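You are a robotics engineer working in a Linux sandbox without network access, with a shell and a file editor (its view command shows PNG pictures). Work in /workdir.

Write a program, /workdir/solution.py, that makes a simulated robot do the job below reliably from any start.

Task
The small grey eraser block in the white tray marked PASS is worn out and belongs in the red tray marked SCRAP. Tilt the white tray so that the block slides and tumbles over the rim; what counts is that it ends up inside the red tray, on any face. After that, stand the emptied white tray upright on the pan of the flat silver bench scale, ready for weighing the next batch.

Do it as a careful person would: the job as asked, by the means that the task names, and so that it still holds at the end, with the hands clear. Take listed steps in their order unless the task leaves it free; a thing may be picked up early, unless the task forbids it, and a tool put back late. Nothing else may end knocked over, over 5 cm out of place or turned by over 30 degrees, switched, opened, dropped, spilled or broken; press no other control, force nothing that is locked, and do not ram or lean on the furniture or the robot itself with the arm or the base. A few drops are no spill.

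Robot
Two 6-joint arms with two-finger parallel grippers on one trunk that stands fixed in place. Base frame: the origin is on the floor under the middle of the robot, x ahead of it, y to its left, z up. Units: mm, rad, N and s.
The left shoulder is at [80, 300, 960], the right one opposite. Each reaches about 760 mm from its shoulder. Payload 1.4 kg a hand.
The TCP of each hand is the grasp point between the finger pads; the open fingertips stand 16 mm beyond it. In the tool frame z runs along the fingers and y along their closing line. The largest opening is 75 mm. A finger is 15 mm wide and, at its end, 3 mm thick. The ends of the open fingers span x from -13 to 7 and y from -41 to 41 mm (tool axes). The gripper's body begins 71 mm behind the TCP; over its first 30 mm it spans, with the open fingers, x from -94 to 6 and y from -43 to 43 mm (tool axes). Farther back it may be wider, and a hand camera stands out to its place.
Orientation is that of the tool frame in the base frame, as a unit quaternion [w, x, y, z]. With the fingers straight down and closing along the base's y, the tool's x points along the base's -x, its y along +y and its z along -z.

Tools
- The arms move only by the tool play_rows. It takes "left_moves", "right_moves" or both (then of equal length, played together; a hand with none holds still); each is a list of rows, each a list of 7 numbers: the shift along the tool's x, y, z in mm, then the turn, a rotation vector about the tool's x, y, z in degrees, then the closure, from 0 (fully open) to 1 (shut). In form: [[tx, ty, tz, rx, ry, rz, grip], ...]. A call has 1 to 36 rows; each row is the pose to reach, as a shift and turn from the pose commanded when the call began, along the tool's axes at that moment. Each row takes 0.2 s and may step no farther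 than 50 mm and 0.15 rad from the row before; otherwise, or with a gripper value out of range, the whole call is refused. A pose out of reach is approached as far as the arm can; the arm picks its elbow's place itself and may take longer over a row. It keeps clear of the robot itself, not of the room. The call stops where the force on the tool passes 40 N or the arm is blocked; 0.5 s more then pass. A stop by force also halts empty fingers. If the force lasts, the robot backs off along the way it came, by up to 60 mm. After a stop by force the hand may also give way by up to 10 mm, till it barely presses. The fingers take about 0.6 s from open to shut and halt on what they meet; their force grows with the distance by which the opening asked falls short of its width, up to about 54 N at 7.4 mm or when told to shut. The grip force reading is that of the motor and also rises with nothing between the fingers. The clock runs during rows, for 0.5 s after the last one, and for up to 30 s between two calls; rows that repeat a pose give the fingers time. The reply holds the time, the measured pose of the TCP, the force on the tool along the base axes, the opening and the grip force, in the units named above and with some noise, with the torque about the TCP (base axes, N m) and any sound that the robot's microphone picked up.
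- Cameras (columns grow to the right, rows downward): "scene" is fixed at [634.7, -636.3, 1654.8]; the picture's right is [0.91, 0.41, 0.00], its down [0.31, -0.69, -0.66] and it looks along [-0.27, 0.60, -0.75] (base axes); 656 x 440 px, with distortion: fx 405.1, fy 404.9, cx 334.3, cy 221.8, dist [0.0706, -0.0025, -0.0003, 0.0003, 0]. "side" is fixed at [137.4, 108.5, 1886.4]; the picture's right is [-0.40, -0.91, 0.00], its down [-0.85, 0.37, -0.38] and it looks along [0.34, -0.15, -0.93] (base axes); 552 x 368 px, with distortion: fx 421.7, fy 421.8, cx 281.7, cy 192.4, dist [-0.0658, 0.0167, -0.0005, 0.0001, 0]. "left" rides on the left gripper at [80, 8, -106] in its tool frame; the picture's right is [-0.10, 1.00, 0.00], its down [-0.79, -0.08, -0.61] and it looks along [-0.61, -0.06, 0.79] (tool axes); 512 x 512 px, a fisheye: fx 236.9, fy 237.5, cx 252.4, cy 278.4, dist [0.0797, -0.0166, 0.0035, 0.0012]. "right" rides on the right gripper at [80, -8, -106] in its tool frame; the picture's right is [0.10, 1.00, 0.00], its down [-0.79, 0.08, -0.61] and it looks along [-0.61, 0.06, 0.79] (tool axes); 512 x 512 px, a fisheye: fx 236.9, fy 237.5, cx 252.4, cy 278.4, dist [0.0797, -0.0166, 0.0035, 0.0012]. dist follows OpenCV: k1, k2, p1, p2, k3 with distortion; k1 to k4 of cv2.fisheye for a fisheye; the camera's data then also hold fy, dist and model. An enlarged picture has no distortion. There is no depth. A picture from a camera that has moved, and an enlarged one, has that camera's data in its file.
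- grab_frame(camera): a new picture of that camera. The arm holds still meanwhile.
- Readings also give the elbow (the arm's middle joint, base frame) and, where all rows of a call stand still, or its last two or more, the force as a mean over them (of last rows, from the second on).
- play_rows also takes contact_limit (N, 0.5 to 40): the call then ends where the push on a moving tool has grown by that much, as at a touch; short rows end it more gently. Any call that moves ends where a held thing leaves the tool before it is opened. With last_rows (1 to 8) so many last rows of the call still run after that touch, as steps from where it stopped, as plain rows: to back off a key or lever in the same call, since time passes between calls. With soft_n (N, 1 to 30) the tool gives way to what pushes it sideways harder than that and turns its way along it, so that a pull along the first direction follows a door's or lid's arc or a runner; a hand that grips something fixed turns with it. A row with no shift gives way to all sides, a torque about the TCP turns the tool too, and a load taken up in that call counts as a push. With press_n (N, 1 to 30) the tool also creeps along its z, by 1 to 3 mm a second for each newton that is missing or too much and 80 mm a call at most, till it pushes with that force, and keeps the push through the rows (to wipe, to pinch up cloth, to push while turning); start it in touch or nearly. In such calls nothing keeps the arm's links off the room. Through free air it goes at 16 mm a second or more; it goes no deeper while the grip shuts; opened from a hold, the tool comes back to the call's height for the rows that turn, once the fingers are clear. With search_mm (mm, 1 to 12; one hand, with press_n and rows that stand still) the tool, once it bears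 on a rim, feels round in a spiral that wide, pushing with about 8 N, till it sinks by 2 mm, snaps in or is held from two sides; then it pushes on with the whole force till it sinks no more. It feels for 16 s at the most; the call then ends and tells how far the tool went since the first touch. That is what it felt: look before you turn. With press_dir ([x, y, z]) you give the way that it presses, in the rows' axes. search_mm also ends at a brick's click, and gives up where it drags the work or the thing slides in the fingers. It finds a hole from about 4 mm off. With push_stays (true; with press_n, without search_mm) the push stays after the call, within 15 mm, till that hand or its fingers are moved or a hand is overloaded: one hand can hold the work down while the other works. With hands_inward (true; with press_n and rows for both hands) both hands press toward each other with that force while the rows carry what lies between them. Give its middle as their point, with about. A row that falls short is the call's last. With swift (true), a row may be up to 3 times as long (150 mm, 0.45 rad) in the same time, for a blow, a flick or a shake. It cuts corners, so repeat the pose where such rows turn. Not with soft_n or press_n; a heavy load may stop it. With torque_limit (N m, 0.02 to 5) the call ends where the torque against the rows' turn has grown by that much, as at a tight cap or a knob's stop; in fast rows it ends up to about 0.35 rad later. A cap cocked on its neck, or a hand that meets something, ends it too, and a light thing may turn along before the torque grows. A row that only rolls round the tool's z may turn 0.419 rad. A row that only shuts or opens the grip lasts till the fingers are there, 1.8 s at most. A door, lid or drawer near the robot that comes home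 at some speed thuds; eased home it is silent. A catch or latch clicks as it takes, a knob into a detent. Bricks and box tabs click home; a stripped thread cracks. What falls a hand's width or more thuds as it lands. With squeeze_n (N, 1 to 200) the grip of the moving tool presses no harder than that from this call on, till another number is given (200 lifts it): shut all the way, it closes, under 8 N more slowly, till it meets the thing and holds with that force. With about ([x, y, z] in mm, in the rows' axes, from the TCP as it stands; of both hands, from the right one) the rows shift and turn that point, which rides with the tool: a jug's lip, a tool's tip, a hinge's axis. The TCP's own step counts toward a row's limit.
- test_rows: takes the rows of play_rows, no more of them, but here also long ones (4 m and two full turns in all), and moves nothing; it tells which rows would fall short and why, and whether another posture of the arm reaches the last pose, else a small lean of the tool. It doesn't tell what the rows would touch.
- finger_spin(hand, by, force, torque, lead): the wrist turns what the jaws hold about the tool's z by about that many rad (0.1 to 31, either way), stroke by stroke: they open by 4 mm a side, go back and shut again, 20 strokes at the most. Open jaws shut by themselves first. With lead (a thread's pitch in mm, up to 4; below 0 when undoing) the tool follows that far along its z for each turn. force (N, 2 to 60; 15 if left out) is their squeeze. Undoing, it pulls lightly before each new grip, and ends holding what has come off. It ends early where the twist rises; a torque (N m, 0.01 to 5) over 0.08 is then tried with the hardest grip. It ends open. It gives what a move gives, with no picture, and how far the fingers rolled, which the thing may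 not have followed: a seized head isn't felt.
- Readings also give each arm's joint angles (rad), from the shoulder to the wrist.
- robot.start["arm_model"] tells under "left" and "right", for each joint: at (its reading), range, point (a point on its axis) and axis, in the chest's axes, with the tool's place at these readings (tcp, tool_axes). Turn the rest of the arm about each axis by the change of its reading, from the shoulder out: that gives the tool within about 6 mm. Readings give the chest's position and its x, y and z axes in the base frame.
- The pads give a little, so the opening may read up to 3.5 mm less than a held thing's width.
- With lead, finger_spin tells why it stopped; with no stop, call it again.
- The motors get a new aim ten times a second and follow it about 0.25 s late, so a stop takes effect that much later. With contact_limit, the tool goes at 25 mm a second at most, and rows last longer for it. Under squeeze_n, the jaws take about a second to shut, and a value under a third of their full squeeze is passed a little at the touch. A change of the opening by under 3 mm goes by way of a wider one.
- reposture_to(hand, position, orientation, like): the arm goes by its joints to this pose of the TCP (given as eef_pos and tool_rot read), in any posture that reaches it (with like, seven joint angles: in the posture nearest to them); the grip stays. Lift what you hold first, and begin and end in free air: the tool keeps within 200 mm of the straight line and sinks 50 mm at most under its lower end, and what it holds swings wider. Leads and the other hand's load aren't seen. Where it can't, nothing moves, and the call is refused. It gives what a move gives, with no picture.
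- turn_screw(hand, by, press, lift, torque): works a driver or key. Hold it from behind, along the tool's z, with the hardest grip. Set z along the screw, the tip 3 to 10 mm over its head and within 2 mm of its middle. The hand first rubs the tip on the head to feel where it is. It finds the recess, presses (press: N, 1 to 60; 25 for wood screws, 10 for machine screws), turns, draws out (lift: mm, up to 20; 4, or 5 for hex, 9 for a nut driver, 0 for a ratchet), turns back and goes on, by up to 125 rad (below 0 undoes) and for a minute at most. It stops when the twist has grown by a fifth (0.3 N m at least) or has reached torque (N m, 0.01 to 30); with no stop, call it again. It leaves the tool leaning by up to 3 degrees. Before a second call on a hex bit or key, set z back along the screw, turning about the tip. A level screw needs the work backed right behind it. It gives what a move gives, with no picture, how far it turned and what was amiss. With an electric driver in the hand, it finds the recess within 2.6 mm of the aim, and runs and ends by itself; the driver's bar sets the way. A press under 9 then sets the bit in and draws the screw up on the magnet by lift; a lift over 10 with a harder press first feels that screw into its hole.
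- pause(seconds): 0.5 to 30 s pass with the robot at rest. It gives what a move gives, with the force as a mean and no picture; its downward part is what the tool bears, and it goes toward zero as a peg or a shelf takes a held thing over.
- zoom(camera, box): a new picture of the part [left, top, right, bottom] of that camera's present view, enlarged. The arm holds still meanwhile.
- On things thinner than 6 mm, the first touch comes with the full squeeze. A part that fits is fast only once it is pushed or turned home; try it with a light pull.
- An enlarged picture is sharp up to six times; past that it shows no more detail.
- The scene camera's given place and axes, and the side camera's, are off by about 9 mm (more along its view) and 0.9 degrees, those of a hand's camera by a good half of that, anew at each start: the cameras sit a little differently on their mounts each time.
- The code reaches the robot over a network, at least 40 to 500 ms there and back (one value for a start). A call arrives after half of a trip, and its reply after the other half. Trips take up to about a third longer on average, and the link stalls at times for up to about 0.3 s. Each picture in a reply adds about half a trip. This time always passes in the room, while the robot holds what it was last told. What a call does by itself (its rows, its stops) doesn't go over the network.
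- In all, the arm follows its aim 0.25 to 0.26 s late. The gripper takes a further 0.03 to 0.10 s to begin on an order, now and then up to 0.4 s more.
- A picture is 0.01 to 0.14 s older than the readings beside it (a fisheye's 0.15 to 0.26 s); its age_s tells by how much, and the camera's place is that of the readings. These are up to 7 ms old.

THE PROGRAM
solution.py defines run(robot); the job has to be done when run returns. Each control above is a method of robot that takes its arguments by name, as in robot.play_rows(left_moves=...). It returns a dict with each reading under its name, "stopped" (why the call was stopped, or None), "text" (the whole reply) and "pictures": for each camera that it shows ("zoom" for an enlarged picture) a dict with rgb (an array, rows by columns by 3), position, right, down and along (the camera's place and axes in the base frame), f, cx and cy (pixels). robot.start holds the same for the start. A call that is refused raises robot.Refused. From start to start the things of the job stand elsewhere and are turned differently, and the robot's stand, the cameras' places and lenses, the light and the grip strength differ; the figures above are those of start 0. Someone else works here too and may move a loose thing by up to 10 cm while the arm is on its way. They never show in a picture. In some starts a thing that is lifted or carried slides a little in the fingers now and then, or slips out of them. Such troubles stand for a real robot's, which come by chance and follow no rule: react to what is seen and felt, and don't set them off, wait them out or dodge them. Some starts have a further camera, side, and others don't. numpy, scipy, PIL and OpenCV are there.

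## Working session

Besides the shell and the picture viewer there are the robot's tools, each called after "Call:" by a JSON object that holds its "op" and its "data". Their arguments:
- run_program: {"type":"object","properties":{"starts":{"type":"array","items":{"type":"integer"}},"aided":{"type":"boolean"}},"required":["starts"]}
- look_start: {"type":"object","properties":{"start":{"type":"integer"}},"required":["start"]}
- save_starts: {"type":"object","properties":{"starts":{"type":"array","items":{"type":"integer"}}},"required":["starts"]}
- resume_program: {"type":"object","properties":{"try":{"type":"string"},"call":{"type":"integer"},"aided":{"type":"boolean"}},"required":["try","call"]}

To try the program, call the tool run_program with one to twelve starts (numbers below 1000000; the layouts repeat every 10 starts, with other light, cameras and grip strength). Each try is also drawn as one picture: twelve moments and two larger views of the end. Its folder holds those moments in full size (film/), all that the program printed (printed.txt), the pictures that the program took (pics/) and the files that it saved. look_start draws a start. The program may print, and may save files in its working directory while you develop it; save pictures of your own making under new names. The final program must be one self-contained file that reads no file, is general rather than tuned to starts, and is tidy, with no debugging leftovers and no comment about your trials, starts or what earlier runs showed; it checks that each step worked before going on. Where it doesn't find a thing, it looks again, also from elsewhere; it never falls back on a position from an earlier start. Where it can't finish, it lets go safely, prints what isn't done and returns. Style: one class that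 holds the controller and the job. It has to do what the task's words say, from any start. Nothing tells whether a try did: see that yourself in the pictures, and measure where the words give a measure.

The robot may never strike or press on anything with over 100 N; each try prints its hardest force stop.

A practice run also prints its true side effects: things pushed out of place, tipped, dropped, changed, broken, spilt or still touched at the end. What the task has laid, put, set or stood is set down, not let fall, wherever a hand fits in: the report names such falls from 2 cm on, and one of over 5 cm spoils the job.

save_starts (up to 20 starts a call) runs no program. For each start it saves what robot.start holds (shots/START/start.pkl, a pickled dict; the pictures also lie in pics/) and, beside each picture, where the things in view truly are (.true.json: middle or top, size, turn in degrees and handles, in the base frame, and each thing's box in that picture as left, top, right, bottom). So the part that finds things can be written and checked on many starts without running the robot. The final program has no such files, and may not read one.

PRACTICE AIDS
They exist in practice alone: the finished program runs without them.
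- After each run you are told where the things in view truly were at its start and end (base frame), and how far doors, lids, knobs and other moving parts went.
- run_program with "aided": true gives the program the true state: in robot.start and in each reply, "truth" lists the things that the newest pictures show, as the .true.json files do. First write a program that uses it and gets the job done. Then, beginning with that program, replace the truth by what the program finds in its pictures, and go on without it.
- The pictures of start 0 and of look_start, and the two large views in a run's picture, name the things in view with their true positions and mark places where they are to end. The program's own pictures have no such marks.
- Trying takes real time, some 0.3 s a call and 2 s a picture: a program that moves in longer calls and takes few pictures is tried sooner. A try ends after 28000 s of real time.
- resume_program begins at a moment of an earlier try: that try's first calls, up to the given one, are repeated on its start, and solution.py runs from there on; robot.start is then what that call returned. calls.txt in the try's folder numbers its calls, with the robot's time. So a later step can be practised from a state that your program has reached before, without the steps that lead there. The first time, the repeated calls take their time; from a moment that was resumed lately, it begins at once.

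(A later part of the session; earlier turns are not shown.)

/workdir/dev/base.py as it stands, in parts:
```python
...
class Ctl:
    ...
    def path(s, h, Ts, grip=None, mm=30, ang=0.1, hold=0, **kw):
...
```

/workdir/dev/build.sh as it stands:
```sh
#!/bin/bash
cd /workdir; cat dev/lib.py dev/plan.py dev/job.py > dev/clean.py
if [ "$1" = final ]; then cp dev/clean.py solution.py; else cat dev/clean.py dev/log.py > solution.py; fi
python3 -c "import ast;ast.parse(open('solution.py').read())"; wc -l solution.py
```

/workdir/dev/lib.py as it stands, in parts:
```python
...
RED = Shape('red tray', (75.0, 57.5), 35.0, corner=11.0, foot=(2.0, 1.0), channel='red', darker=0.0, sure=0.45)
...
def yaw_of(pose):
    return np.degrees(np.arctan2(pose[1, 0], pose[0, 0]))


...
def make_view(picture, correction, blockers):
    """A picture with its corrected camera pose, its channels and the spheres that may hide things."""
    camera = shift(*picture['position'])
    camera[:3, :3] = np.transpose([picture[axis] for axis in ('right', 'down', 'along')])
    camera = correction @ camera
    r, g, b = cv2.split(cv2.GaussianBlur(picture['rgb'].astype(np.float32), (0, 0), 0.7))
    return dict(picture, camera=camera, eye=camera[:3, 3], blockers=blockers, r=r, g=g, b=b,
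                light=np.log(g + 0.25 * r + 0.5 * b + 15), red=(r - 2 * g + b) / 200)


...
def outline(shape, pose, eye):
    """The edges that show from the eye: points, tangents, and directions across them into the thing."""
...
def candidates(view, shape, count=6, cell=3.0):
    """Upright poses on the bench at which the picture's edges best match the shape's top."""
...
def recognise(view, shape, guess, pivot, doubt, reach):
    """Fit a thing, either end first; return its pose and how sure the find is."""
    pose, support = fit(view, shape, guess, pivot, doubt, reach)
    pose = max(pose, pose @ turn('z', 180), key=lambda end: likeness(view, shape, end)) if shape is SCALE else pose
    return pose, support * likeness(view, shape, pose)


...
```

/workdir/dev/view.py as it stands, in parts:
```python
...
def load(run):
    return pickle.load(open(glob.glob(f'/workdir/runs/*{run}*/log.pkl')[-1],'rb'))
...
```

```bash
cd /workdir && ls /tmp/*.py | tr '\n' ' '; echo; cat /tmp/c2.py; echo ------; cat /tmp/c3.py; ls runs | tail -5
```

```text
/tmp/blk.py /tmp/blk2.py /tmp/c1.py /tmp/c2.py /tmp/c3.py /tmp/job_020.py /tmp/lib_old.py /tmp/m.py /tmp/m1.py /tmp/mkset.py /tmp/p.py /tmp/plan_020.py /tmp/r1.py /tmp/r2.py /tmp/r3.py /tmp/r4.py /tmp/r5.py /tmp/s1.py /tmp/s2.py /tmp/s3.py /tmp/s4.py /tmp/s5.py /tmp/s6.py /tmp/s7.py /tmp/s8.py /tmp/t.py /tmp/t1.py /tmp/t2.py /tmp/t3.py /tmp/t4.py /tmp/t5.py /tmp/t6.py /tmp/t7.py /tmp/t8.py /tmp/t9.py /tmp/u1.py /tmp/u2.py /tmp/u3.py /tmp/u4.py /tmp/v1.py /tmp/v10.py /tmp/v11.py /tmp/v2.py /tmp/v3.py /tmp/v4.py /tmp/v5.py /tmp/v6.py /tmp/v7.py /tmp/v8.py /tmp/v9.py 
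import sys
part=int(sys.argv[1]); sys.argv=['x']
exec(open('/workdir/dev/view.py').read().split("if __name__")[0])
S=pickle.load(open('/tmp/reds.pkl','rb'))
K=np.ones((5,5),np.uint8)
VAR={'cur':lambda a:a,'clip8':lambda a:np.minimum(a,.8),'close8':lambda a:np.minimum(cv2.morphologyEx(a,cv2.MORPH_CLOSE,K),.8),
     'band':lambda a:np.clip(cv2.morphologyEx(a,cv2.MORPH_CLOSE,K),.35,.85)}
def sight(view,guess,wrist):
    pose,score=recognise(view,RED,guess,wrist,np.repeat((4,1.5),3),20)
    wider=[recognise(view,RED,shift(*step,0)@guess,wrist,np.repeat((16,3.5),3),58) for step in product((-50,0,50) if share_shown(view,RED,guess)>.55 else (0,),repeat=2)]
    return max([(pose,score+.04),*wider],key=lambda m:m[1])
out={}
for i,e in list(enumerate(S))[part::2]:
    if e['k']==0 and e['support']>0.76: continue
    v=full(e['view']); rng=np.random.default_rng(i)
    gs=[e['guess']]+[shift(*rng.normal(0,18,2),0)@e['guess'] for _ in range(2)]
    for n,f in VAR.items():
        w=dict(v,red=f(v['red']))
        out[i,n]=[sight(w,g,e['pivot']) for g in gs]
    pickle.dump(out,open(f'/tmp/c2_{part}.pkl','wb'))
------
import sys
sys.argv=['x']
exec(open('/workdir/dev/view.py').read().split("if __name__")[0])
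S=pickle.load(open('/tmp/reds.pkl','rb')); O={}
for p in (0,1): O.update(pickle.load(open(f'/tmp/c2_{p}.pkl','rb')))
names=list(dict.fromkeys(n for _,n in O)); I=sorted({i for i,_ in O})
stat={n:[] for n in names}
for i in I:
    e=S[i]; eye=e['view']['eye']
    def xy(p): return along_ray(eye,apply(p,[0,0,20]),e['guess'][2,3]+20)[:2]
    al=[(p,s) for n in names for p,s in O[i,n] if s>.45]
    if not al:
        for n in names: stat[n]+=[(e['k']>0,np.nan,0)]*3
        continue
    P=np.array([p[:3,3] for p,s in al]); ref=P[np.argmin(norm(P[:,None]-P,axis=2).sum(1))]
    line=[]
    for n in names:
        d=[norm(p[:2,3]-ref[:2]) if s>.45 else np.nan for p,s in O[i,n]]; stat[n]+=[(e['k']>0,x,s) for x,(p,s) in zip(d,O[i,n])]
        line.append(n+' '+' '.join(f'{x:3.0f}/{s:.2f}' for x,(p,s) in zip(d,O[i,n])))
    if e['k']==0: print(e['run'][-7:],e['k'],' | '.join(line))
for n in names:
    A=np.array(stat[n],float)
    for k in (0,1):
        d=A[A[:,0]==k,1]; print(n,'later' if k else 'first',len(d),'fail',np.isnan(d).sum(),'>10',(d>10).sum(),'>20',(d>20).sum(),'>35',(d>35).sum(),'score',A[(A[:,0]==k)&np.isfinite(A[:,1]),2].mean().round(2))
023_start134
023_start135
023_start137
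023_start144
024_start137
```

```bash
cd /workdir && cat > /tmp/c4.py <<'E'
import sys,pickle,json,glob,os
exec(open('/workdir/dev/lib.py').read())
part=int(sys.argv[1])
for s in range(part,40,2):
    if not os.path.exists(f'/workdir/shots/{s}/start.pkl'): continue
    st=pickle.load(open(f'/workdir/shots/{s}/start.pkl','rb'))
    for cam in ('scene','side'):
        if cam not in st['pictures']: continue
        tj=glob.glob(f'/workdir/shots/{s}/pics/*{cam}.true.json')
        T=json.load(open(tj[0]))
        if s==part and cam=='scene' and part==0: print(str(T)[:900])
        v=make_view(st['pictures'][cam],np.eye(4),np.array([[0,0,0,1.]]))
        out=[]
        for clip in (9,.8):
            w=dict(v,red=np.minimum(v['red'],clip).astype(np.float32))
            doubt=np.array([8,8,12,1,1,4])
            m=sorted([recognise(w,RED,g,g,doubt,16) for g in candidates(w,RED)],key=lambda m:-m[1])
            out.append(f'{m[0][0][0,3]:5.0f} {m[0][0][1,3]:5.0f} {m[0][0][2,3]:4.0f} {yaw_of(m[0][0])%180:4.0f} {m[0][1]:.2f} (2nd {m[1][1]:.2f})')
        print(s,cam,' | '.join(out),flush=True)
E
export OMP_NUM_THREADS=1; python3 /tmp/c4.py 0 > /tmp/c4_0.txt & python3 /tmp/c4.py 1 > /tmp/c4_1.txt; wait; cat /tmp/c4_0.txt /tmp/c4_1.txt
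```

```text
{'time_s': 0.0, 'things': [{'name': 'deck eraser block', 'centre': [500.0, 50.0, 921.0], 'size': [65.0, 45.0, 34.0], 'yaw': -90.0, 'tilt': 0, 'foot_top_z': [904.0, 938.0], 'box': [385, 189, 411, 219]}, {'name': 'parts tray', 'centre': [542.0, -292.0, 917.0], 'size': [150.0, 115.0, 35.0], 'yaw': -110.0, 'tilt': 0, 'foot_top_z': [900.0, 935.0], 'box': [318, 285, 410, 380]}, {'name': 'parts tray', 'centre': [500.0, 50.0, 917.0], 'size': [150.0, 115.0, 35.0], 'yaw': -90.0, 'tilt': 0, 'foot_top_z': [900.0, 935.0], 'box': [366, 175, 429, 237]}, {'name': 'bench scale pan', 'top': [508.0, 280.0, 918.0], 'size': [146.0, 140.0], 'yaw': -90.0}, {'name': 'bench scale tare button', 'centre': [404.0, 225.0, 919.0], 'handles': [[404.0, 225.0, 921.0]], 'moves': 'slides', 'axis': [0.0, 0.0, -1.0], 'now': -0.0, 'shut_open': [0.0, 2.0], 'box': [382, 150, 388, 155]}, {'name': 'bench scale', 'centre': [490.0
0 scene   537  -281  901   71 0.65 (2nd 0.00) |   539  -284  910   71 0.52 (2nd 0.00)
0 side   543  -286  899   71 0.37 (2nd 0.00) |   544  -284  901   70 0.37 (2nd 0.00)
2 scene   603  -301  906   83 0.80 (2nd 0.00) |   603  -303  915   83 0.59 (2nd 0.00)
2 side   599  -301  912   84 0.57 (2nd 0.00) |   597  -300  917   84 0.54 (2nd 0.00)
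4 scene   550  -266  895   84 0.57 (2nd 0.00) |   551  -267  899   84 0.59 (2nd 0.00)
4 side   553  -270  909   83 0.77 (2nd 0.00) |   553  -270  916   83 0.71 (2nd 0.00)
6 scene   435  -275  904  143 0.74 (2nd 0.00) |   437  -272  909  143 0.73 (2nd 0.00)
6 side   441  -281  894  143 0.58 (2nd 0.00) |   435  -275  915  143 0.38 (2nd 0.00)
8 scene   554  -292  893   80 0.62 (2nd 0.00) |   554  -293  895   80 0.63 (2nd 0.00)
8 side   558  -274  914   81 0.69 (2nd 0.00) |   557  -272  933   81 0.60 (2nd 0.00)
10 scene   557  -296  898   69 0.76 (2nd 0.00) |   561  -298  907   69 0.73 (2nd 0.00)
10 side   545  -285  899   70 0.60 (2nd 0.00) |   546  -276  919   71 0.50 (2nd 0.00)
12 scene   595  -289  893   84 0.78 (2nd 0.00) |   599  -294  911   84 0.74 (2nd 0.00)
12 side   601  -299  904   83 0.57 (2nd 0.00) |   597  -297  921   84 0.55 (2nd 0.00)
14 scene   555  -254  914   83 0.75 (2nd 0.00) |   555  -259  923   83 0.68 (2nd 0.00)
14 side   539  -263  905   83 0.71 (2nd 0.30) |   542  -257  922   83 0.71 (2nd 0.29)
16 scene   441  -298  904  143 0.58 (2nd 0.16) |   435  -276  903   52 0.29 (2nd 0.03)
16 side   445  -297  907  143 0.59 (2nd 0.00) |   444  -297  907  143 0.57 (2nd 0.19)
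18 scene   569  -296  909   80 0.66 (2nd 0.00) |   571  -300  916   80 0.62 (2nd 0.00)
18 side   563  -284  900   80 0.51 (2nd 0.00) |   562  -277  914   80 0.54 (2nd 0.00)
20 scene   540  -293  921   70 0.63 (2nd 0.00) |   538  -297  930   70 0.53 (2nd 0.00)
20 side   548  -295  905   71 0.64 (2nd 0.29) |   550  -292  920   71 0.60 (2nd 0.28)
22 scene   620  -297  893   85 0.70 (2nd 0.21) |   621  -282  903   85 0.56 (2nd 0.18)
22 side   592  -299  907   84 0.56 (2nd 0.00) |   589  -299  915   84 0.51 (2nd 0.00)
24 scene   540  -248  897   82 0.69 (2nd 0.00) |   538  -253  907   82 0.58 (2nd 0.00)
24 side   537  -259  916   83 0.71 (2nd 0.00) |   540  -256  934   83 0.64 (2nd 0.00)
26 scene   433  -282  897  143 0.60 (2nd 0.00) |   435  -285  901  143 0.63 (2nd 0.00)
26 side   449  -305  889  144 0.69 (2nd 0.00) |   440  -298  912  143 0.66 (2nd 0.00)
28 scene   549  -270  888   80 0.65 (2nd 0.00) |   556  -264  901   80 0.64 (2nd 0.00)
28 side   554  -286  901   81 0.64 (2nd 0.00) |   556  -289  900   81 0.53 (2nd 0.00)
30 scene   541  -285  893   70 0.72 (2nd 0.00) |   543  -288  898   70 0.74 (2nd 0.00)
30 side   549  -289  907   71 0.73 (2nd 0.00) |   549  -287  918   71 0.62 (2nd 0.00)
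32 scene   588  -312  904   84 0.70 (2nd 0.00) |   588  -315  911   85 0.65 (2nd 0.00)
32 side   594  -304  906   84 0.58 (2nd 0.00) |   589  -301  920   84 0.52 (2nd 0.00)
34 scene   532  -261  905   84 0.73 (2nd 0.00) |   532  -264  909   84 0.72 (2nd 0.00)
34 side   534  -253  911   82 0.51 (2nd 0.00) |   531  -252  918   82 0.48 (2nd 0.00)
36 scene   446  -290  888  143 0.62 (2nd 0.00) |   445  -294  893  143 0.60 (2nd 0.00)
36 side   449  -282  907  143 0.56 (2nd 0.20) |   448  -276  926  144 0.50 (2nd 0.00)
38 scene   553  -271  905   81 0.65 (2nd 0.00) |   555  -273  911   81 0.64 (2nd 0.00)
38 side   555  -277  907   80 0.53 (2nd 0.00) |   551  -274  918   81 0.48 (2nd 0.00)
3 scene   482  -252  910  121 0.67 (2nd 0.00) |   487  -250  918  121 0.61 (2nd 0.00)
3 side   487  -250  910  121 0.39 (2nd 0.00) |   490  -249  903  120 0.31 (2nd 0.00)
5 scene   490  -454  921   68 0.65 (2nd 0.00) |   488  -449  916   68 0.50 (2nd 0.00)
5 side   489  -437  898   68 0.39 (2nd 0.00) |   486  -435  906   68 0.38 (2nd 0.00)
7 scene   491  -401  893  126 0.65 (2nd 0.00) |   496  -398  903  126 0.65 (2nd 0.00)
7 side   503  -388  897  126 0.49 (2nd 0.00) |   501  -382  908  127 0.40 (2nd 0.00)
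9 scene   369  -254  903   25 0.70 (2nd 0.00) |   374  -255  914   25 0.68 (2nd 0.00)
9 side   384  -258  911   24 0.58 (2nd 0.00) |   382  -256  919   24 0.61 (2nd 0.00)
13 scene   485  -230  890  120 0.63 (2nd 0.00) |   490  -230  900  120 0.64 (2nd 0.00)
13 side   478  -245  902  120 0.68 (2nd 0.00) |   478  -236  919  120 0.62 (2nd 0.00)
15 scene   481  -434  898   69 0.62 (2nd 0.00) |   481  -437  903   69 0.60 (2nd 0.00)
15 side   484  -435  898   68 0.71 (2nd 0.00) |   480  -433  907   67 0.55 (2nd 0.00)
17 scene   492  -367  903  126 0.64 (2nd 0.00) |   491  -372  911  127 0.59 (2nd 0.00)
17 side   495  -382  885  126 0.58 (2nd 0.00) |   496  -373  901  126 0.49 (2nd 0.00)
19 scene   384  -263  904   25 0.64 (2nd 0.00) |   390  -257  916   25 0.46 (2nd 0.00)
19 side   378  -242  922   24 0.84 (2nd 0.00) |   374  -242  946   24 0.55 (2nd 0.00)
23 scene   502  -226  897  120 0.53 (2nd 0.00) |   499  -221  904  121 0.41 (2nd 0.00)
23 side   483  -246  912  121 0.47 (2nd 0.00) |   480  -246  922  121 0.47 (2nd 0.00)
25 scene   475  -435  892   68 0.58 (2nd 0.00) |   470  -437  901   68 0.57 (2nd 0.00)
25 side   481  -450  903   67 0.68 (2nd 0.00) |   484  -450  921   67 0.62 (2nd 0.00)
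27 scene   498  -380  906  126 0.69 (2nd 0.00) |   497  -383  911  126 0.66 (2nd 0.00)
27 side   494  -385  897  126 0.40 (2nd 0.00) |   494  -382  903  126 0.44 (2nd 0.00)
29 scene   372  -269  907   24 0.52 (2nd 0.00) |   374  -272  918   24 0.62 (2nd 0.00)
29 side   368  -250  902   25 0.64 (2nd 0.00) |   367  -249  908   25 0.59 (2nd 0.00)
33 scene   484  -234  892  121 0.62 (2nd 0.20) |   480  -223  905  122 0.50 (2nd 0.00)
33 side   497  -240  901  120 0.37 (2nd 0.00) |   497  -238  900  121 0.44 (2nd 0.00)
35 scene   499  -416  897   68 0.61 (2nd 0.00) |   492  -418  909   68 0.55 (2nd 0.00)
35 side   478  -434  904   68 0.69 (2nd 0.00) |   482  -430  924   68 0.57 (2nd 0.00)
37 scene   525  -389  908  126 0.56 (2nd 0.00) |   530  -388  918  126 0.55 (2nd 0.00)
37 side   495  -370  901  127 0.56 (2nd 0.00) |   494  -370  904  127 0.56 (2nd 0.00)
39 scene   378  -243  893   24 0.70 (2nd 0.31) |   386  -235  909   24 0.61 (2nd 0.26)
39 side   377  -257  920   25 0.72 (2nd 0.00) |   375  -255  937   25 0.59 (2nd 0.00)
```

```bash
cd /workdir && python3 - <<'E'
p='dev/lib.py'; s=open(p).read()
old="""    return dict(picture, camera=camera, eye=camera[:3, 3], blockers=blockers, r=r, g=g, b=b,
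                light=np.log(g + 0.25 * r + 0.5 * b + 15), red=(r - 2 * g + b) / 200)
"""
new="""    red = (r - 2 * g + b) / 200
    if picture.get('model') == 'fisheye':
        # From close by, the shading inside the red tray would pass for its outline.
        red = np.minimum(red, 0.8)
    return dict(picture, camera=camera, eye=camera[:3, 3], blockers=blockers, r=r, g=g, b=b,
                light=np.log(g + 0.25 * r + 0.5 * b + 15), red=red)
"""
assert old in s; open(p,'w').write(s.replace(old,new))
E
dev/build.sh final; awk 'length>120' solution.py; python3 - <<'E'
import pickle,numpy as np
exec(open('/workdir/solution.py').read())
st=pickle.load(open('/workdir/shots/0/start.pkl','rb'))
for c in st['pictures']:
    v=make_view(st['pictures'][c],np.eye(4),np.array([[0,0,0,1.]])); print(c,st['pictures'][c].get('model'),v['red'].dtype,v['red'].max())
E
```

```text
1048 solution.py
scene radial float32 1.1310217
right fisheye float32 0.8
left fisheye float32 0.8
side radial float32 1.042154
```

Call:
{"op": "run_program", "data": {"starts": [136,138,139,140,142,143,145,146,147,148,154,157]}}

```text
start 136: the program ran to its end; ended at 154 s after 82 calls; force stops 0; side effects: none; picture: runs/025_start136/film.png
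truly, at the start (base frame, mm): deck eraser block middle [500.0, -100.0, 921.0], turned -90.0 degrees; parts tray middle [439.0, -288.0, 917.0], turned -37.0 degrees; parts tray middle [500.0, -100.0, 917.0], turned -90.0 degrees; bench scale pan top [508.0, 130.0, 918.0], turned -90.0 degrees; bench scale tare button middle [404.0, 75.0, 919.0], slid to -0.0 (shut 0.0, open 2.0); bench scale middle [490.0, 130.0, 909.0], turned -90.0 degrees; main switch middle [347.0, 599.0, 800.0], turned to 90.0 degrees (shut 0.0, open 90.0); dust roller middle [710.0, 299.0, 912.0], turned -90.0 degrees
truly, at the end (base frame, mm): deck eraser block middle [448.0, -291.0, 926.0], turned 118.0 degrees; parts tray middle [439.0, -287.0, 917.0], turned -37.0 degrees; parts tray middle [500.0, 128.0, 935.0], turned -91.0 degrees; bench scale pan top [508.0, 130.0, 918.0], turned -90.0 degrees; bench scale tare button middle [404.0, 75.0, 919.0], slid to -0.0 (shut 0.0, open 2.0); bench scale middle [490.0, 130.0, 909.0], turned -90.0 degrees; main switch middle [347.0, 599.0, 800.0], turned to 90.0 degrees (shut 0.0, open 90.0); suction cup middle [660.0, -260.0, 920.0], turned 10.0 degrees
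truly, parts that move: bench scale tare button slides from 0 (shut) to 2 (open) mm: -0 at the start, -0 to -0 on the way, -0 at the end; main switch turns from 0 (shut) to 90 (open) degrees: 90 at the start, 90 to 90 on the way, 90 at the end; dust roller drum turns from 0 (shut) to 360 (open) degrees: -0 at the start, -0 to -0 on the way, -0 at the end
Trouble: the white tray was moved.
Done.

start 138: the program ran to its end; ended at 152 s after 83 calls; force stops 0; side effects: none; picture: runs/025_start138/film.png
truly, at the start (base frame, mm): deck eraser block middle [500.0, 0.0, 921.0], turned -90.0 degrees; parts tray middle [562.0, -283.0, 917.0], turned 81.0 degrees; parts tray middle [500.0, 0.0, 917.0], turned -90.0 degrees; bench scale pan top [508.0, 230.0, 918.0], turned -90.0 degrees; bench scale tare button middle [404.0, 175.0, 919.0], slid to -0.0 (shut 0.0, open 2.0); bench scale middle [490.0, 230.0, 909.0], turned -90.0 degrees; suction cup middle [660.0, -160.0, 920.0], turned 10.0 degrees; torn suction cup middle [700.0, -230.0, 920.0], turned 10.0 degrees; dust roller middle [710.0, 399.0, 912.0], turned -90.0 degrees; main switch middle [347.0, 699.0, 800.0], turned to 90.0 degrees (shut 0.0, open 90.0)
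truly, at the end (base frame, mm): deck eraser block middle [569.0, -281.0, 921.0], turned 114.0 degrees; parts tray middle [561.0, -282.0, 917.0], turned 81.0 degrees; parts tray middle [517.0, 230.0, 935.0], turned -90.0 degrees; bench scale pan top [508.0, 230.0, 918.0], turned -90.0 degrees; bench scale tare button middle [404.0, 175.0, 919.0], slid to -0.0 (shut 0.0, open 2.0); bench scale middle [490.0, 230.0, 909.0], turned -90.0 degrees
truly, parts that move: bench scale tare button slides from 0 (shut) to 2 (open) mm: -0 at the start, -0 to -0 on the way, -0 at the end; main switch turns from 0 (shut) to 90 (open) degrees: 90 at the start, 90 to 90 on the way, 90 at the end; exposure timer turns from 0 (shut) to 180 (open) degrees: 0 at the start, 0 to 0 on the way, 0 at the end; exposure box start button slides from 0 (shut) to 4 (open) mm: -0 at the start, -0 to -0 on the way, -0 at the end; dust roller drum turns from 0 (shut) to 360 (open) degrees: -0 at the start, -0 to -0 on the way, -0 at the end; number pad ok key slides from 0 (shut) to 2 (open) mm: -0 at the start, -0 to -0 on the way, -0 at the end; number pad clear key slides from 0 (shut) to 2 (open) mm: -0 at the start, -0 to -0 on the way, -0 at the end
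Trouble: the white tray was moved.
Done.

start 139: the program ran to its end; ended at 151 s after 82 calls; force stops 0; side effects: none; picture: runs/025_start139/film.png
truly, at the start (base frame, mm): deck eraser block middle [450.0, 0.0, 921.0], turned -90.0 degrees; parts tray middle [379.0, -252.0, 917.0], turned 25.0 degrees; parts tray middle [450.0, 0.0, 917.0], turned -90.0 degrees; bench scale pan top [458.0, 230.0, 918.0], turned -90.0 degrees; bench scale tare button middle [354.0, 175.0, 919.0], slid to -0.0 (shut 0.0, open 2.0); bench scale middle [440.0, 230.0, 909.0], turned -90.0 degrees; dust roller middle [660.0, 399.0, 912.0], turned -90.0 degrees; test coupon middle [660.0, 100.0, 901.0], turned -82.0 degrees
truly, at the end (base frame, mm): deck eraser block middle [378.0, -243.0, 921.0], turned 105.0 degrees; parts tray middle [378.0, -252.0, 917.0], turned 25.0 degrees; parts tray middle [464.0, 229.0, 935.0], turned -90.0 degrees; bench scale pan top [458.0, 230.0, 918.0], turned -90.0 degrees; bench scale tare button middle [354.0, 175.0, 919.0], slid to -0.0 (shut 0.0, open 2.0); bench scale middle [440.0, 230.0, 909.0], turned -90.0 degrees; dust roller middle [660.0, 399.0, 912.0], turned -90.0 degrees; suction cup middle [610.0, -160.0, 920.0], turned 10.0 degrees; torn suction cup middle [650.0, -230.0, 920.0], turned 10.0 degrees
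truly, parts that move: bench scale tare button slides from 0 (shut) to 2 (open) mm: -0 at the start, -0 to -0 on the way, -0 at the end; dust roller drum turns from 0 (shut) to 360 (open) degrees: -0 at the start, -0 to -0 on the way, -0 at the end; number pad ok key slides from 0 (shut) to 2 (open) mm: -0 at the start, -0 to -0 on the way, -0 at the end
Trouble: the white tray was moved.
Done.

start 140: the program ran to its end; ended at 155 s after 83 calls; force stops 0; side effects: none; picture: runs/025_start140/film.png
truly, at the start (base frame, mm): deck eraser block middle [500.0, 50.0, 921.0], turned -90.0 degrees; parts tray middle [542.0, -292.0, 917.0], turned -110.0 degrees; parts tray middle [500.0, 50.0, 917.0], turned -90.0 degrees; bench scale pan top [508.0, 280.0, 918.0], turned -90.0 degrees; bench scale tare button middle [404.0, 225.0, 919.0], slid to -0.0 (shut 0.0, open 2.0); bench scale middle [490.0, 280.0, 909.0], turned -90.0 degrees; suction cup middle [660.0, -110.0, 920.0], turned 10.0 degrees; torn suction cup middle [700.0, -180.0, 920.0], turned 10.0 degrees; dust roller middle [710.0, 449.0, 912.0], turned -90.0 degrees; test coupon middle [710.0, 150.0, 901.0], turned -82.0 degrees
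truly, at the end (base frame, mm): deck eraser block middle [541.0, -293.0, 921.0], turned 110.0 degrees; parts tray middle [542.0, -291.0, 917.0], turned -110.0 degrees; parts tray middle [511.0, 280.0, 935.0], turned -90.0 degrees; bench scale pan top [508.0, 280.0, 918.0], turned -90.0 degrees; bench scale tare button middle [404.0, 225.0, 919.0], slid to -0.0 (shut 0.0, open 2.0); bench scale middle [490.0, 280.0, 909.0], turned -90.0 degrees
truly, parts that move: bench scale tare button slides from 0 (shut) to 2 (open) mm: -0 at the start, -0 to -0 on the way, -0 at the end; gauge lever turns from 0 (shut) to 70 (open) degrees: -0 at the start, -0 to -0 on the way, -0 at the end; exposure timer turns from 0 (shut) to 180 (open) degrees: 0 at the start, 0 to 0 on the way, 0 at the end; exposure box start button slides from 0 (shut) to 4 (open) mm: -0 at the start, -0 to -0 on the way, -0 at the end; dust roller drum turns from 0 (shut) to 360 (open) degrees: -0 at the start, -0 to -0 on the way, -0 at the end; number pad ok key slides from 0 (shut) to 2 (open) mm: -0 at the start, -0 to -0 on the way, -0 at the end; number pad clear key slides from 0 (shut) to 2 (open) mm: -0 at the start, -0 to -0 on the way, -0 at the end
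Trouble: the white tray was moved.
Done.

start 142: the program ran to its end; ended at 141 s after 72 calls; force stops 0; side effects: none; picture: runs/025_start142/film.png
truly, at the start (base frame, mm): deck eraser block middle [500.0, 0.0, 921.0], turned -90.0 degrees; parts tray middle [602.0, -306.0, 917.0], turned -96.0 degrees; parts tray middle [500.0, 0.0, 917.0], turned -90.0 degrees; bench scale pan top [508.0, 230.0, 918.0], turned -90.0 degrees; bench scale tare button middle [404.0, 175.0, 919.0], slid to -0.0 (shut 0.0, open 2.0); bench scale middle [490.0, 230.0, 909.0], turned -90.0 degrees; suction cup middle [660.0, -160.0, 920.0], turned 10.0 degrees; torn suction cup middle [700.0, -230.0, 920.0], turned 10.0 degrees; dust roller middle [710.0, 399.0, 912.0], turned -90.0 degrees; main switch middle [347.0, 699.0, 800.0], turned to 90.0 degrees (shut 0.0, open 90.0)
truly, at the end (base frame, mm): deck eraser block middle [600.0, -314.0, 921.0], turned 110.0 degrees; parts tray middle [602.0, -306.0, 917.0], turned -96.0 degrees; parts tray middle [512.0, 229.0, 935.0], turned -90.0 degrees; bench scale pan top [508.0, 230.0, 918.0], turned -90.0 degrees; bench scale tare button middle [404.0, 175.0, 919.0], slid to -0.0 (shut 0.0, open 2.0); bench scale middle [490.0, 230.0, 909.0], turned -90.0 degrees
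truly, parts that move: bench scale tare button slides from 0 (shut) to 2 (open) mm: -0 at the start, -0 to -0 on the way, -0 at the end; main switch turns from 0 (shut) to 90 (open) degrees: 90 at the start, 90 to 90 on the way, 90 at the end; exposure timer turns from 0 (shut) to 180 (open) degrees: 0 at the start, 0 to 0 on the way, 0 at the end; exposure box start button slides from 0 (shut) to 4 (open) mm: -0 at the start, -0 to -0 on the way, -0 at the end; exposure box lid turns from 0 (shut) to 100 (open) degrees: -0 at the start, -0 to -0 on the way, -0 at the end; dust roller drum turns from 0 (shut) to 360 (open) degrees: -0 at the start, -0 to -0 on the way, -0 at the end; number pad ok key slides from 0 (shut) to 2 (open) mm: -0 at the start, -0 to -0 on the way, -0 at the end; number pad clear key slides from 0 (shut) to 2 (open) mm: -0 at the start, -0 to -0 on the way, -0 at the end
Done.

start 143: the program ran to its end; ended at 127 s after 74 calls; force stops 0; side effects: none; picture: runs/025_start143/film.png
truly, at the start (base frame, mm): deck eraser block middle [500.0, 0.0, 921.0], turned -90.0 degrees; parts tray middle [486.0, -238.0, 917.0], turned 121.0 degrees; parts tray middle [500.0, 0.0, 917.0], turned -90.0 degrees; bench scale pan top [508.0, 230.0, 918.0], turned -90.0 degrees; bench scale tare button middle [404.0, 175.0, 919.0], slid to -0.0 (shut 0.0, open 2.0); bench scale middle [490.0, 230.0, 909.0], turned -90.0 degrees; suction cup middle [660.0, -160.0, 920.0], turned 10.0 degrees; torn suction cup middle [700.0, -230.0, 920.0], turned 10.0 degrees; dust roller middle [710.0, 399.0, 912.0], turned -90.0 degrees; main switch middle [347.0, 699.0, 800.0], turned to 90.0 degrees (shut 0.0, open 90.0); test coupon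 middle [680.0, -40.0, 901.0], turned -104.0 degrees
truly, at the end (base frame, mm): deck eraser block middle [507.0, -251.0, 921.0], turned 117.0 degrees; parts tray middle [485.0, -237.0, 917.0], turned 121.0 degrees; parts tray middle [512.0, 230.0, 935.0], turned -90.0 degrees; bench scale pan top [508.0, 230.0, 918.0], turned -90.0 degrees; bench scale tare button middle [404.0, 175.0, 919.0], slid to -0.0 (shut 0.0, open 2.0); bench scale middle [490.0, 230.0, 909.0], turned -90.0 degrees
truly, parts that move: bench scale tare button slides from 0 (shut) to 2 (open) mm: -0 at the start, -0 to -0 on the way, -0 at the end; main switch turns from 0 (shut) to 90 (open) degrees: 90 at the start, 90 to 90 on the way, 90 at the end; exposure timer turns from 0 (shut) to 180 (open) degrees: 0 at the start, 0 to 0 on the way, 0 at the end; dust roller drum turns from 0 (shut) to 360 (open) degrees: -0 at the start, -0 to -0 on the way, -0 at the end; number pad ok key slides from 0 (shut) to 2 (open) mm: -0 at the start, -0 to -0 on the way, -0 at the end; number pad clear key slides from 0 (shut) to 2 (open) mm: -0 at the start, -0 to -0 on the way, -0 at the end
Done.

start 145: the program ran to its end; ended at 144 s after 69 calls; force stops 0; side effects: none; picture: runs/025_start145/film.png
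truly, at the start (base frame, mm): deck eraser block middle [500.0, -100.0, 921.0], turned -90.0 degrees; parts tray middle [484.0, -443.0, 917.0], turned 68.0 degrees; parts tray middle [500.0, -100.0, 917.0], turned -90.0 degrees; bench scale pan top [508.0, 130.0, 918.0], turned -90.0 degrees; bench scale tare button middle [404.0, 75.0, 919.0], slid to -0.0 (shut 0.0, open 2.0); bench scale middle [490.0, 130.0, 909.0], turned -90.0 degrees; main switch middle [347.0, 599.0, 800.0], turned to 90.0 degrees (shut 0.0, open 90.0); suction cup middle [660.0, -260.0, 920.0], turned 10.0 degrees; dust roller middle [710.0, 299.0, 912.0], turned -90.0 degrees; torn suction cup middle [700.0, -330.0, 920.0], turned 10.0 degrees; test coupon middle [680.0, -140.0, 901.0], turned -104.0 degrees; suction cup middle [750.0, -270.0, 920.0], turned 10.0 degrees
truly, at the end (base frame, mm): deck eraser block middle [468.0, -445.0, 921.0], turned 94.0 degrees; parts tray middle [484.0, -444.0, 917.0], turned 68.0 degrees; parts tray middle [508.0, 130.0, 935.0], turned -89.0 degrees; bench scale pan top [508.0, 130.0, 918.0], turned -90.0 degrees; bench scale tare button middle [404.0, 75.0, 919.0], slid to -0.0 (shut 0.0, open 2.0); bench scale middle [490.0, 130.0, 909.0], turned -90.0 degrees; main switch middle [347.0, 599.0, 800.0], turned to 90.0 degrees (shut 0.0, open 90.0); suction cup middle [660.0, -260.0, 920.0], turned 10.0 degrees
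truly, parts that move: bench scale tare button slides from 0 (shut) to 2 (open) mm: -0 at the start, -0 to -0 on the way, -0 at the end; main switch turns from 0 (shut) to 90 (open) degrees: 90 at the start, 90 to 90 on the way, 90 at the end; dust roller drum turns from 0 (shut) to 360 (open) degrees: -0 at the start, -0 to -0 on the way, -0 at the end; number pad ok key slides from 0 (shut) to 2 (open) mm: -0 at the start, -0 to -0 on the way, -0 at the end; number pad clear key slides from 0 (shut) to 2 (open) mm: -0 at the start, -0 to -0 on the way, -0 at the end
Done.

start 146: the program ran to its end; ended at 143 s after 81 calls; force stops 0; side effects: none; picture: runs/025_start146/film.png
truly, at the start (base frame, mm): deck eraser block middle [500.0, -100.0, 921.0], turned -90.0 degrees; parts tray middle [439.0, -288.0, 917.0], turned -37.0 degrees; parts tray middle [500.0, -100.0, 917.0], turned -90.0 degrees; bench scale pan top [508.0, 130.0, 918.0], turned -90.0 degrees; bench scale tare button middle [404.0, 75.0, 919.0], slid to -0.0 (shut 0.0, open 2.0); bench scale middle [490.0, 130.0, 909.0], turned -90.0 degrees; main switch middle [347.0, 599.0, 800.0], turned to 90.0 degrees (shut 0.0, open 90.0); dust roller middle [710.0, 299.0, 912.0], turned -90.0 degrees
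truly, at the end (base frame, mm): deck eraser block middle [441.0, -288.0, 921.0], turned 116.0 degrees; parts tray middle [438.0, -286.0, 917.0], turned -37.0 degrees; parts tray middle [503.0, 133.0, 935.0], turned -90.0 degrees; bench scale pan top [508.0, 130.0, 918.0], turned -90.0 degrees; bench scale tare button middle [404.0, 75.0, 919.0], slid to -0.0 (shut 0.0, open 2.0); bench scale middle [490.0, 130.0, 909.0], turned -90.0 degrees; suction cup middle [660.0, -260.0, 920.0], turned 10.0 degrees
truly, parts that move: bench scale tare button slides from 0 (shut) to 2 (open) mm: -0 at the start, -0 to -0 on the way, -0 at the end; main switch turns from 0 (shut) to 90 (open) degrees: 90 at the start, 90 to 90 on the way, 90 at the end; gauge lever turns from 0 (shut) to 70 (open) degrees: -0 at the start, -0 to -0 on the way, -0 at the end; dust roller drum turns from 0 (shut) to 360 (open) degrees: -0 at the start, -0 to -0 on the way, -0 at the end
Trouble: the white tray was moved.
Done.

start 147: the program ran to its end; ended at 159 s after 79 calls; force stops 0; side effects: none; picture: runs/025_start147/film.png
truly, at the start (base frame, mm): deck eraser block middle [500.0, -50.0, 921.0], turned -90.0 degrees; parts tray middle [497.0, -381.0, 917.0], turned 126.0 degrees; parts tray middle [500.0, -50.0, 917.0], turned -90.0 degrees; bench scale pan top [508.0, 180.0, 918.0], turned -90.0 degrees; bench scale tare button middle [404.0, 125.0, 919.0], slid to -0.0 (shut 0.0, open 2.0); bench scale middle [490.0, 180.0, 909.0], turned -90.0 degrees; main switch middle [347.0, 649.0, 800.0], turned to 90.0 degrees (shut 0.0, open 90.0); suction cup middle [660.0, -210.0, 920.0], turned 10.0 degrees; torn suction cup middle [700.0, -280.0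, 920.0], turned 10.0 degrees; dust roller middle [710.0, 349.0, 912.0], turned -90.0 degrees; test coupon middle [680.0, -90.0, 901.0], turned -104.0 degrees; suction cup middle [750.0, -220.0, 920.0], turned 10.0 degrees
truly, at the end (base frame, mm): deck eraser block middle [470.0, -385.0, 921.0], turned 113.0 degrees; parts tray middle [497.0, -381.0, 917.0], turned 126.0 degrees; parts tray middle [504.0, 181.0, 935.0], turned -90.0 degrees; bench scale pan top [508.0, 180.0, 918.0], turned -90.0 degrees; bench scale tare button middle [404.0, 125.0, 919.0], slid to -0.0 (shut 0.0, open 2.0); bench scale middle [490.0, 180.0, 909.0], turned -90.0 degrees; main switch middle [347.0, 649.0, 800.0], turned to 90.0 degrees (shut 0.0, open 90.0); suction cup middle [660.0, -210.0, 920.0], turned 10.0 degrees
truly, parts that move: bench scale tare button slides from 0 (shut) to 2 (open) mm: -0 at the start, -0 to -0 on the way, -0 at the end; main switch turns from 0 (shut) to 90 (open) degrees: 90 at the start, 90 to 90 on the way, 90 at the end; dust roller drum turns from 0 (shut) to 360 (open) degrees: -0 at the start, -0 to -0 on the way, -0 at the end; number pad ok key slides from 0 (shut) to 2 (open) mm: -0 at the start, -0 to -0 on the way, -0 at the end
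Trouble: the white tray was moved.
Done.

start 148: the program ran to its end; ended at 138 s after 73 calls; force stops 0; side effects: none; picture: runs/025_start148/film.png
truly, at the start (base frame, mm): deck eraser block middle [500.0, 0.0, 921.0], turned -90.0 degrees; parts tray middle [562.0, -283.0, 917.0], turned 81.0 degrees; parts tray middle [500.0, 0.0, 917.0], turned -90.0 degrees; bench scale pan top [508.0, 230.0, 918.0], turned -90.0 degrees; bench scale tare button middle [404.0, 175.0, 919.0], slid to -0.0 (shut 0.0, open 2.0); bench scale middle [490.0, 230.0, 909.0], turned -90.0 degrees; suction cup middle [660.0, -160.0, 920.0], turned 10.0 degrees; torn suction cup middle [700.0, -230.0, 920.0], turned 10.0 degrees; dust roller middle [710.0, 399.0, 912.0], turned -90.0 degrees; main switch middle [347.0, 699.0, 800.0], turned to 90.0 degrees (shut 0.0, open 90.0)
truly, at the end (base frame, mm): deck eraser block middle [567.0, -283.0, 921.0], turned 120.0 degrees; parts tray middle [561.0, -282.0, 917.0], turned 81.0 degrees; parts tray middle [530.0, 223.0, 935.0], turned -93.0 degrees; bench scale pan top [508.0, 230.0, 918.0], turned -90.0 degrees; bench scale tare button middle [404.0, 175.0, 919.0], slid to -0.0 (shut 0.0, open 2.0); bench scale middle [490.0, 230.0, 909.0], turned -90.0 degrees
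truly, parts that move: bench scale tare button slides from 0 (shut) to 2 (open) mm: -0 at the start, -0 to -0 on the way, -0 at the end; main switch turns from 0 (shut) to 90 (open) degrees: 90 at the start, 90 to 90 on the way, 90 at the end; exposure timer turns from 0 (shut) to 180 (open) degrees: 0 at the start, 0 to 0 on the way, 0 at the end; exposure box start button slides from 0 (shut) to 4 (open) mm: -0 at the start, -0 to -0 on the way, -0 at the end; dust roller drum turns from 0 (shut) to 360 (open) degrees: -0 at the start, -0 to -0 on the way, -0 at the end; number pad ok key slides from 0 (shut) to 2 (open) mm: -0 at the start, -0 to -0 on the way, -0 at the end; number pad clear key slides from 0 (shut) to 2 (open) mm: -0 at the start, -0 to -0 on the way, -0 at the end
Done.

start 154: the program ran to its end; ended at 229 s after 108 calls; force stops 0; side effects: none; picture: runs/025_start154/film.png
truly, at the start (base frame, mm): deck eraser block middle [600.0, 50.0, 921.0], turned -90.0 degrees; parts tray middle [540.0, -259.0, 917.0], turned 83.0 degrees; parts tray middle [600.0, 50.0, 917.0], turned -90.0 degrees; bench scale pan top [608.0, 280.0, 918.0], turned -90.0 degrees; bench scale tare button middle [504.0, 225.0, 919.0], slid to -0.0 (shut 0.0, open 2.0); bench scale middle [590.0, 280.0, 909.0], turned -90.0 degrees; dust roller middle [810.0, 449.0, 912.0], turned -90.0 degrees; test coupon middle [810.0, 150.0, 901.0], turned -82.0 degrees
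truly, at the end (base frame, mm): deck eraser block middle [546.0, -259.0, 921.0], turned 110.0 degrees; parts tray middle [539.0, -258.0, 917.0], turned 83.0 degrees; parts tray middle [601.0, 281.0, 935.0], turned -89.0 degrees; bench scale pan top [608.0, 280.0, 918.0], turned -90.0 degrees; bench scale tare button middle [504.0, 225.0, 919.0], slid to -0.0 (shut 0.0, open 2.0); bench scale middle [590.0, 280.0, 909.0], turned -90.0 degrees
truly, parts that move: bench scale tare button slides from 0 (shut) to 2 (open) mm: -0 at the start, -0 to -0 on the way, -0 at the end; dust roller drum turns from 0 (shut) to 360 (open) degrees: -0 at the start, -0 to -0 on the way, -0 at the end; number pad ok key slides from 0 (shut) to 2 (open) mm: -0 at the start, -0 to -0 on the way, -0 at the end; number pad clear key slides from 0 (shut) to 2 (open) mm: -0 at the start, -0 to -0 on the way, -0 at the end; main switch turns from 0 (shut) to 90 (open) degrees: 90 at the start, 90 to 90 on the way, 90 at the end
Trouble: the white tray was moved.
Done.

start 157: the program ran to its end; ended at 145 s after 77 calls; force stops 0; side effects: none; picture: runs/025_start157/film.png
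truly, at the start (base frame, mm): deck eraser block middle [500.0, -50.0, 921.0], turned -90.0 degrees; parts tray middle [497.0, -381.0, 917.0], turned 126.0 degrees; parts tray middle [500.0, -50.0, 917.0], turned -90.0 degrees; bench scale pan top [508.0, 180.0, 918.0], turned -90.0 degrees; bench scale tare button middle [404.0, 125.0, 919.0], slid to -0.0 (shut 0.0, open 2.0); bench scale middle [490.0, 180.0, 909.0], turned -90.0 degrees; main switch middle [347.0, 649.0, 800.0], turned to 90.0 degrees (shut 0.0, open 90.0); suction cup middle [660.0, -210.0, 920.0], turned 10.0 degrees; torn suction cup middle [700.0, -280.0, 920.0], turned 10.0 degrees; dust roller middle [710.0, 349.0, 912.0], turned -90.0 degrees; test coupon middle [680.0, -90.0, 901.0], turned -104.0 degrees; suction cup middle [750.0, -220.0, 920.0], turned 10.0 degrees
truly, at the end (base frame, mm): deck eraser block middle [482.0, -367.0, 921.0], turned 86.0 degrees; parts tray middle [497.0, -381.0, 917.0], turned 126.0 degrees; parts tray middle [503.0, 178.0, 935.0], turned -89.0 degrees; bench scale pan top [508.0, 180.0, 918.0], turned -90.0 degrees; bench scale tare button middle [404.0, 125.0, 919.0], slid to -0.0 (shut 0.0, open 2.0); bench scale middle [490.0, 180.0, 909.0], turned -90.0 degrees; main switch middle [347.0, 649.0, 800.0], turned to 90.0 degrees (shut 0.0, open 90.0); suction cup middle [660.0, -210.0, 920.0], turned 10.0 degrees
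truly, parts that move: bench scale tare button slides from 0 (shut) to 2 (open) mm: -0 at the start, -0 to -0 on the way, -0 at the end; main switch turns from 0 (shut) to 90 (open) degrees: 90 at the start, 90 to 90 on the way, 90 at the end; exposure timer turns from 0 (shut) to 180 (open) degrees: 0 at the start, 0 to 0 on the way, 0 at the end; dust roller drum turns from 0 (shut) to 360 (open) degrees: -0 at the start, -0 to -0 on the way, -0 at the end; number pad ok key slides from 0 (shut) to 2 (open) mm: -0 at the start, -0 to -0 on the way, -0 at the end; number pad clear key slides from 0 (shut) to 2 (open) mm: -0 at the start, -0 to -0 on the way, -0 at the end
Done.
```

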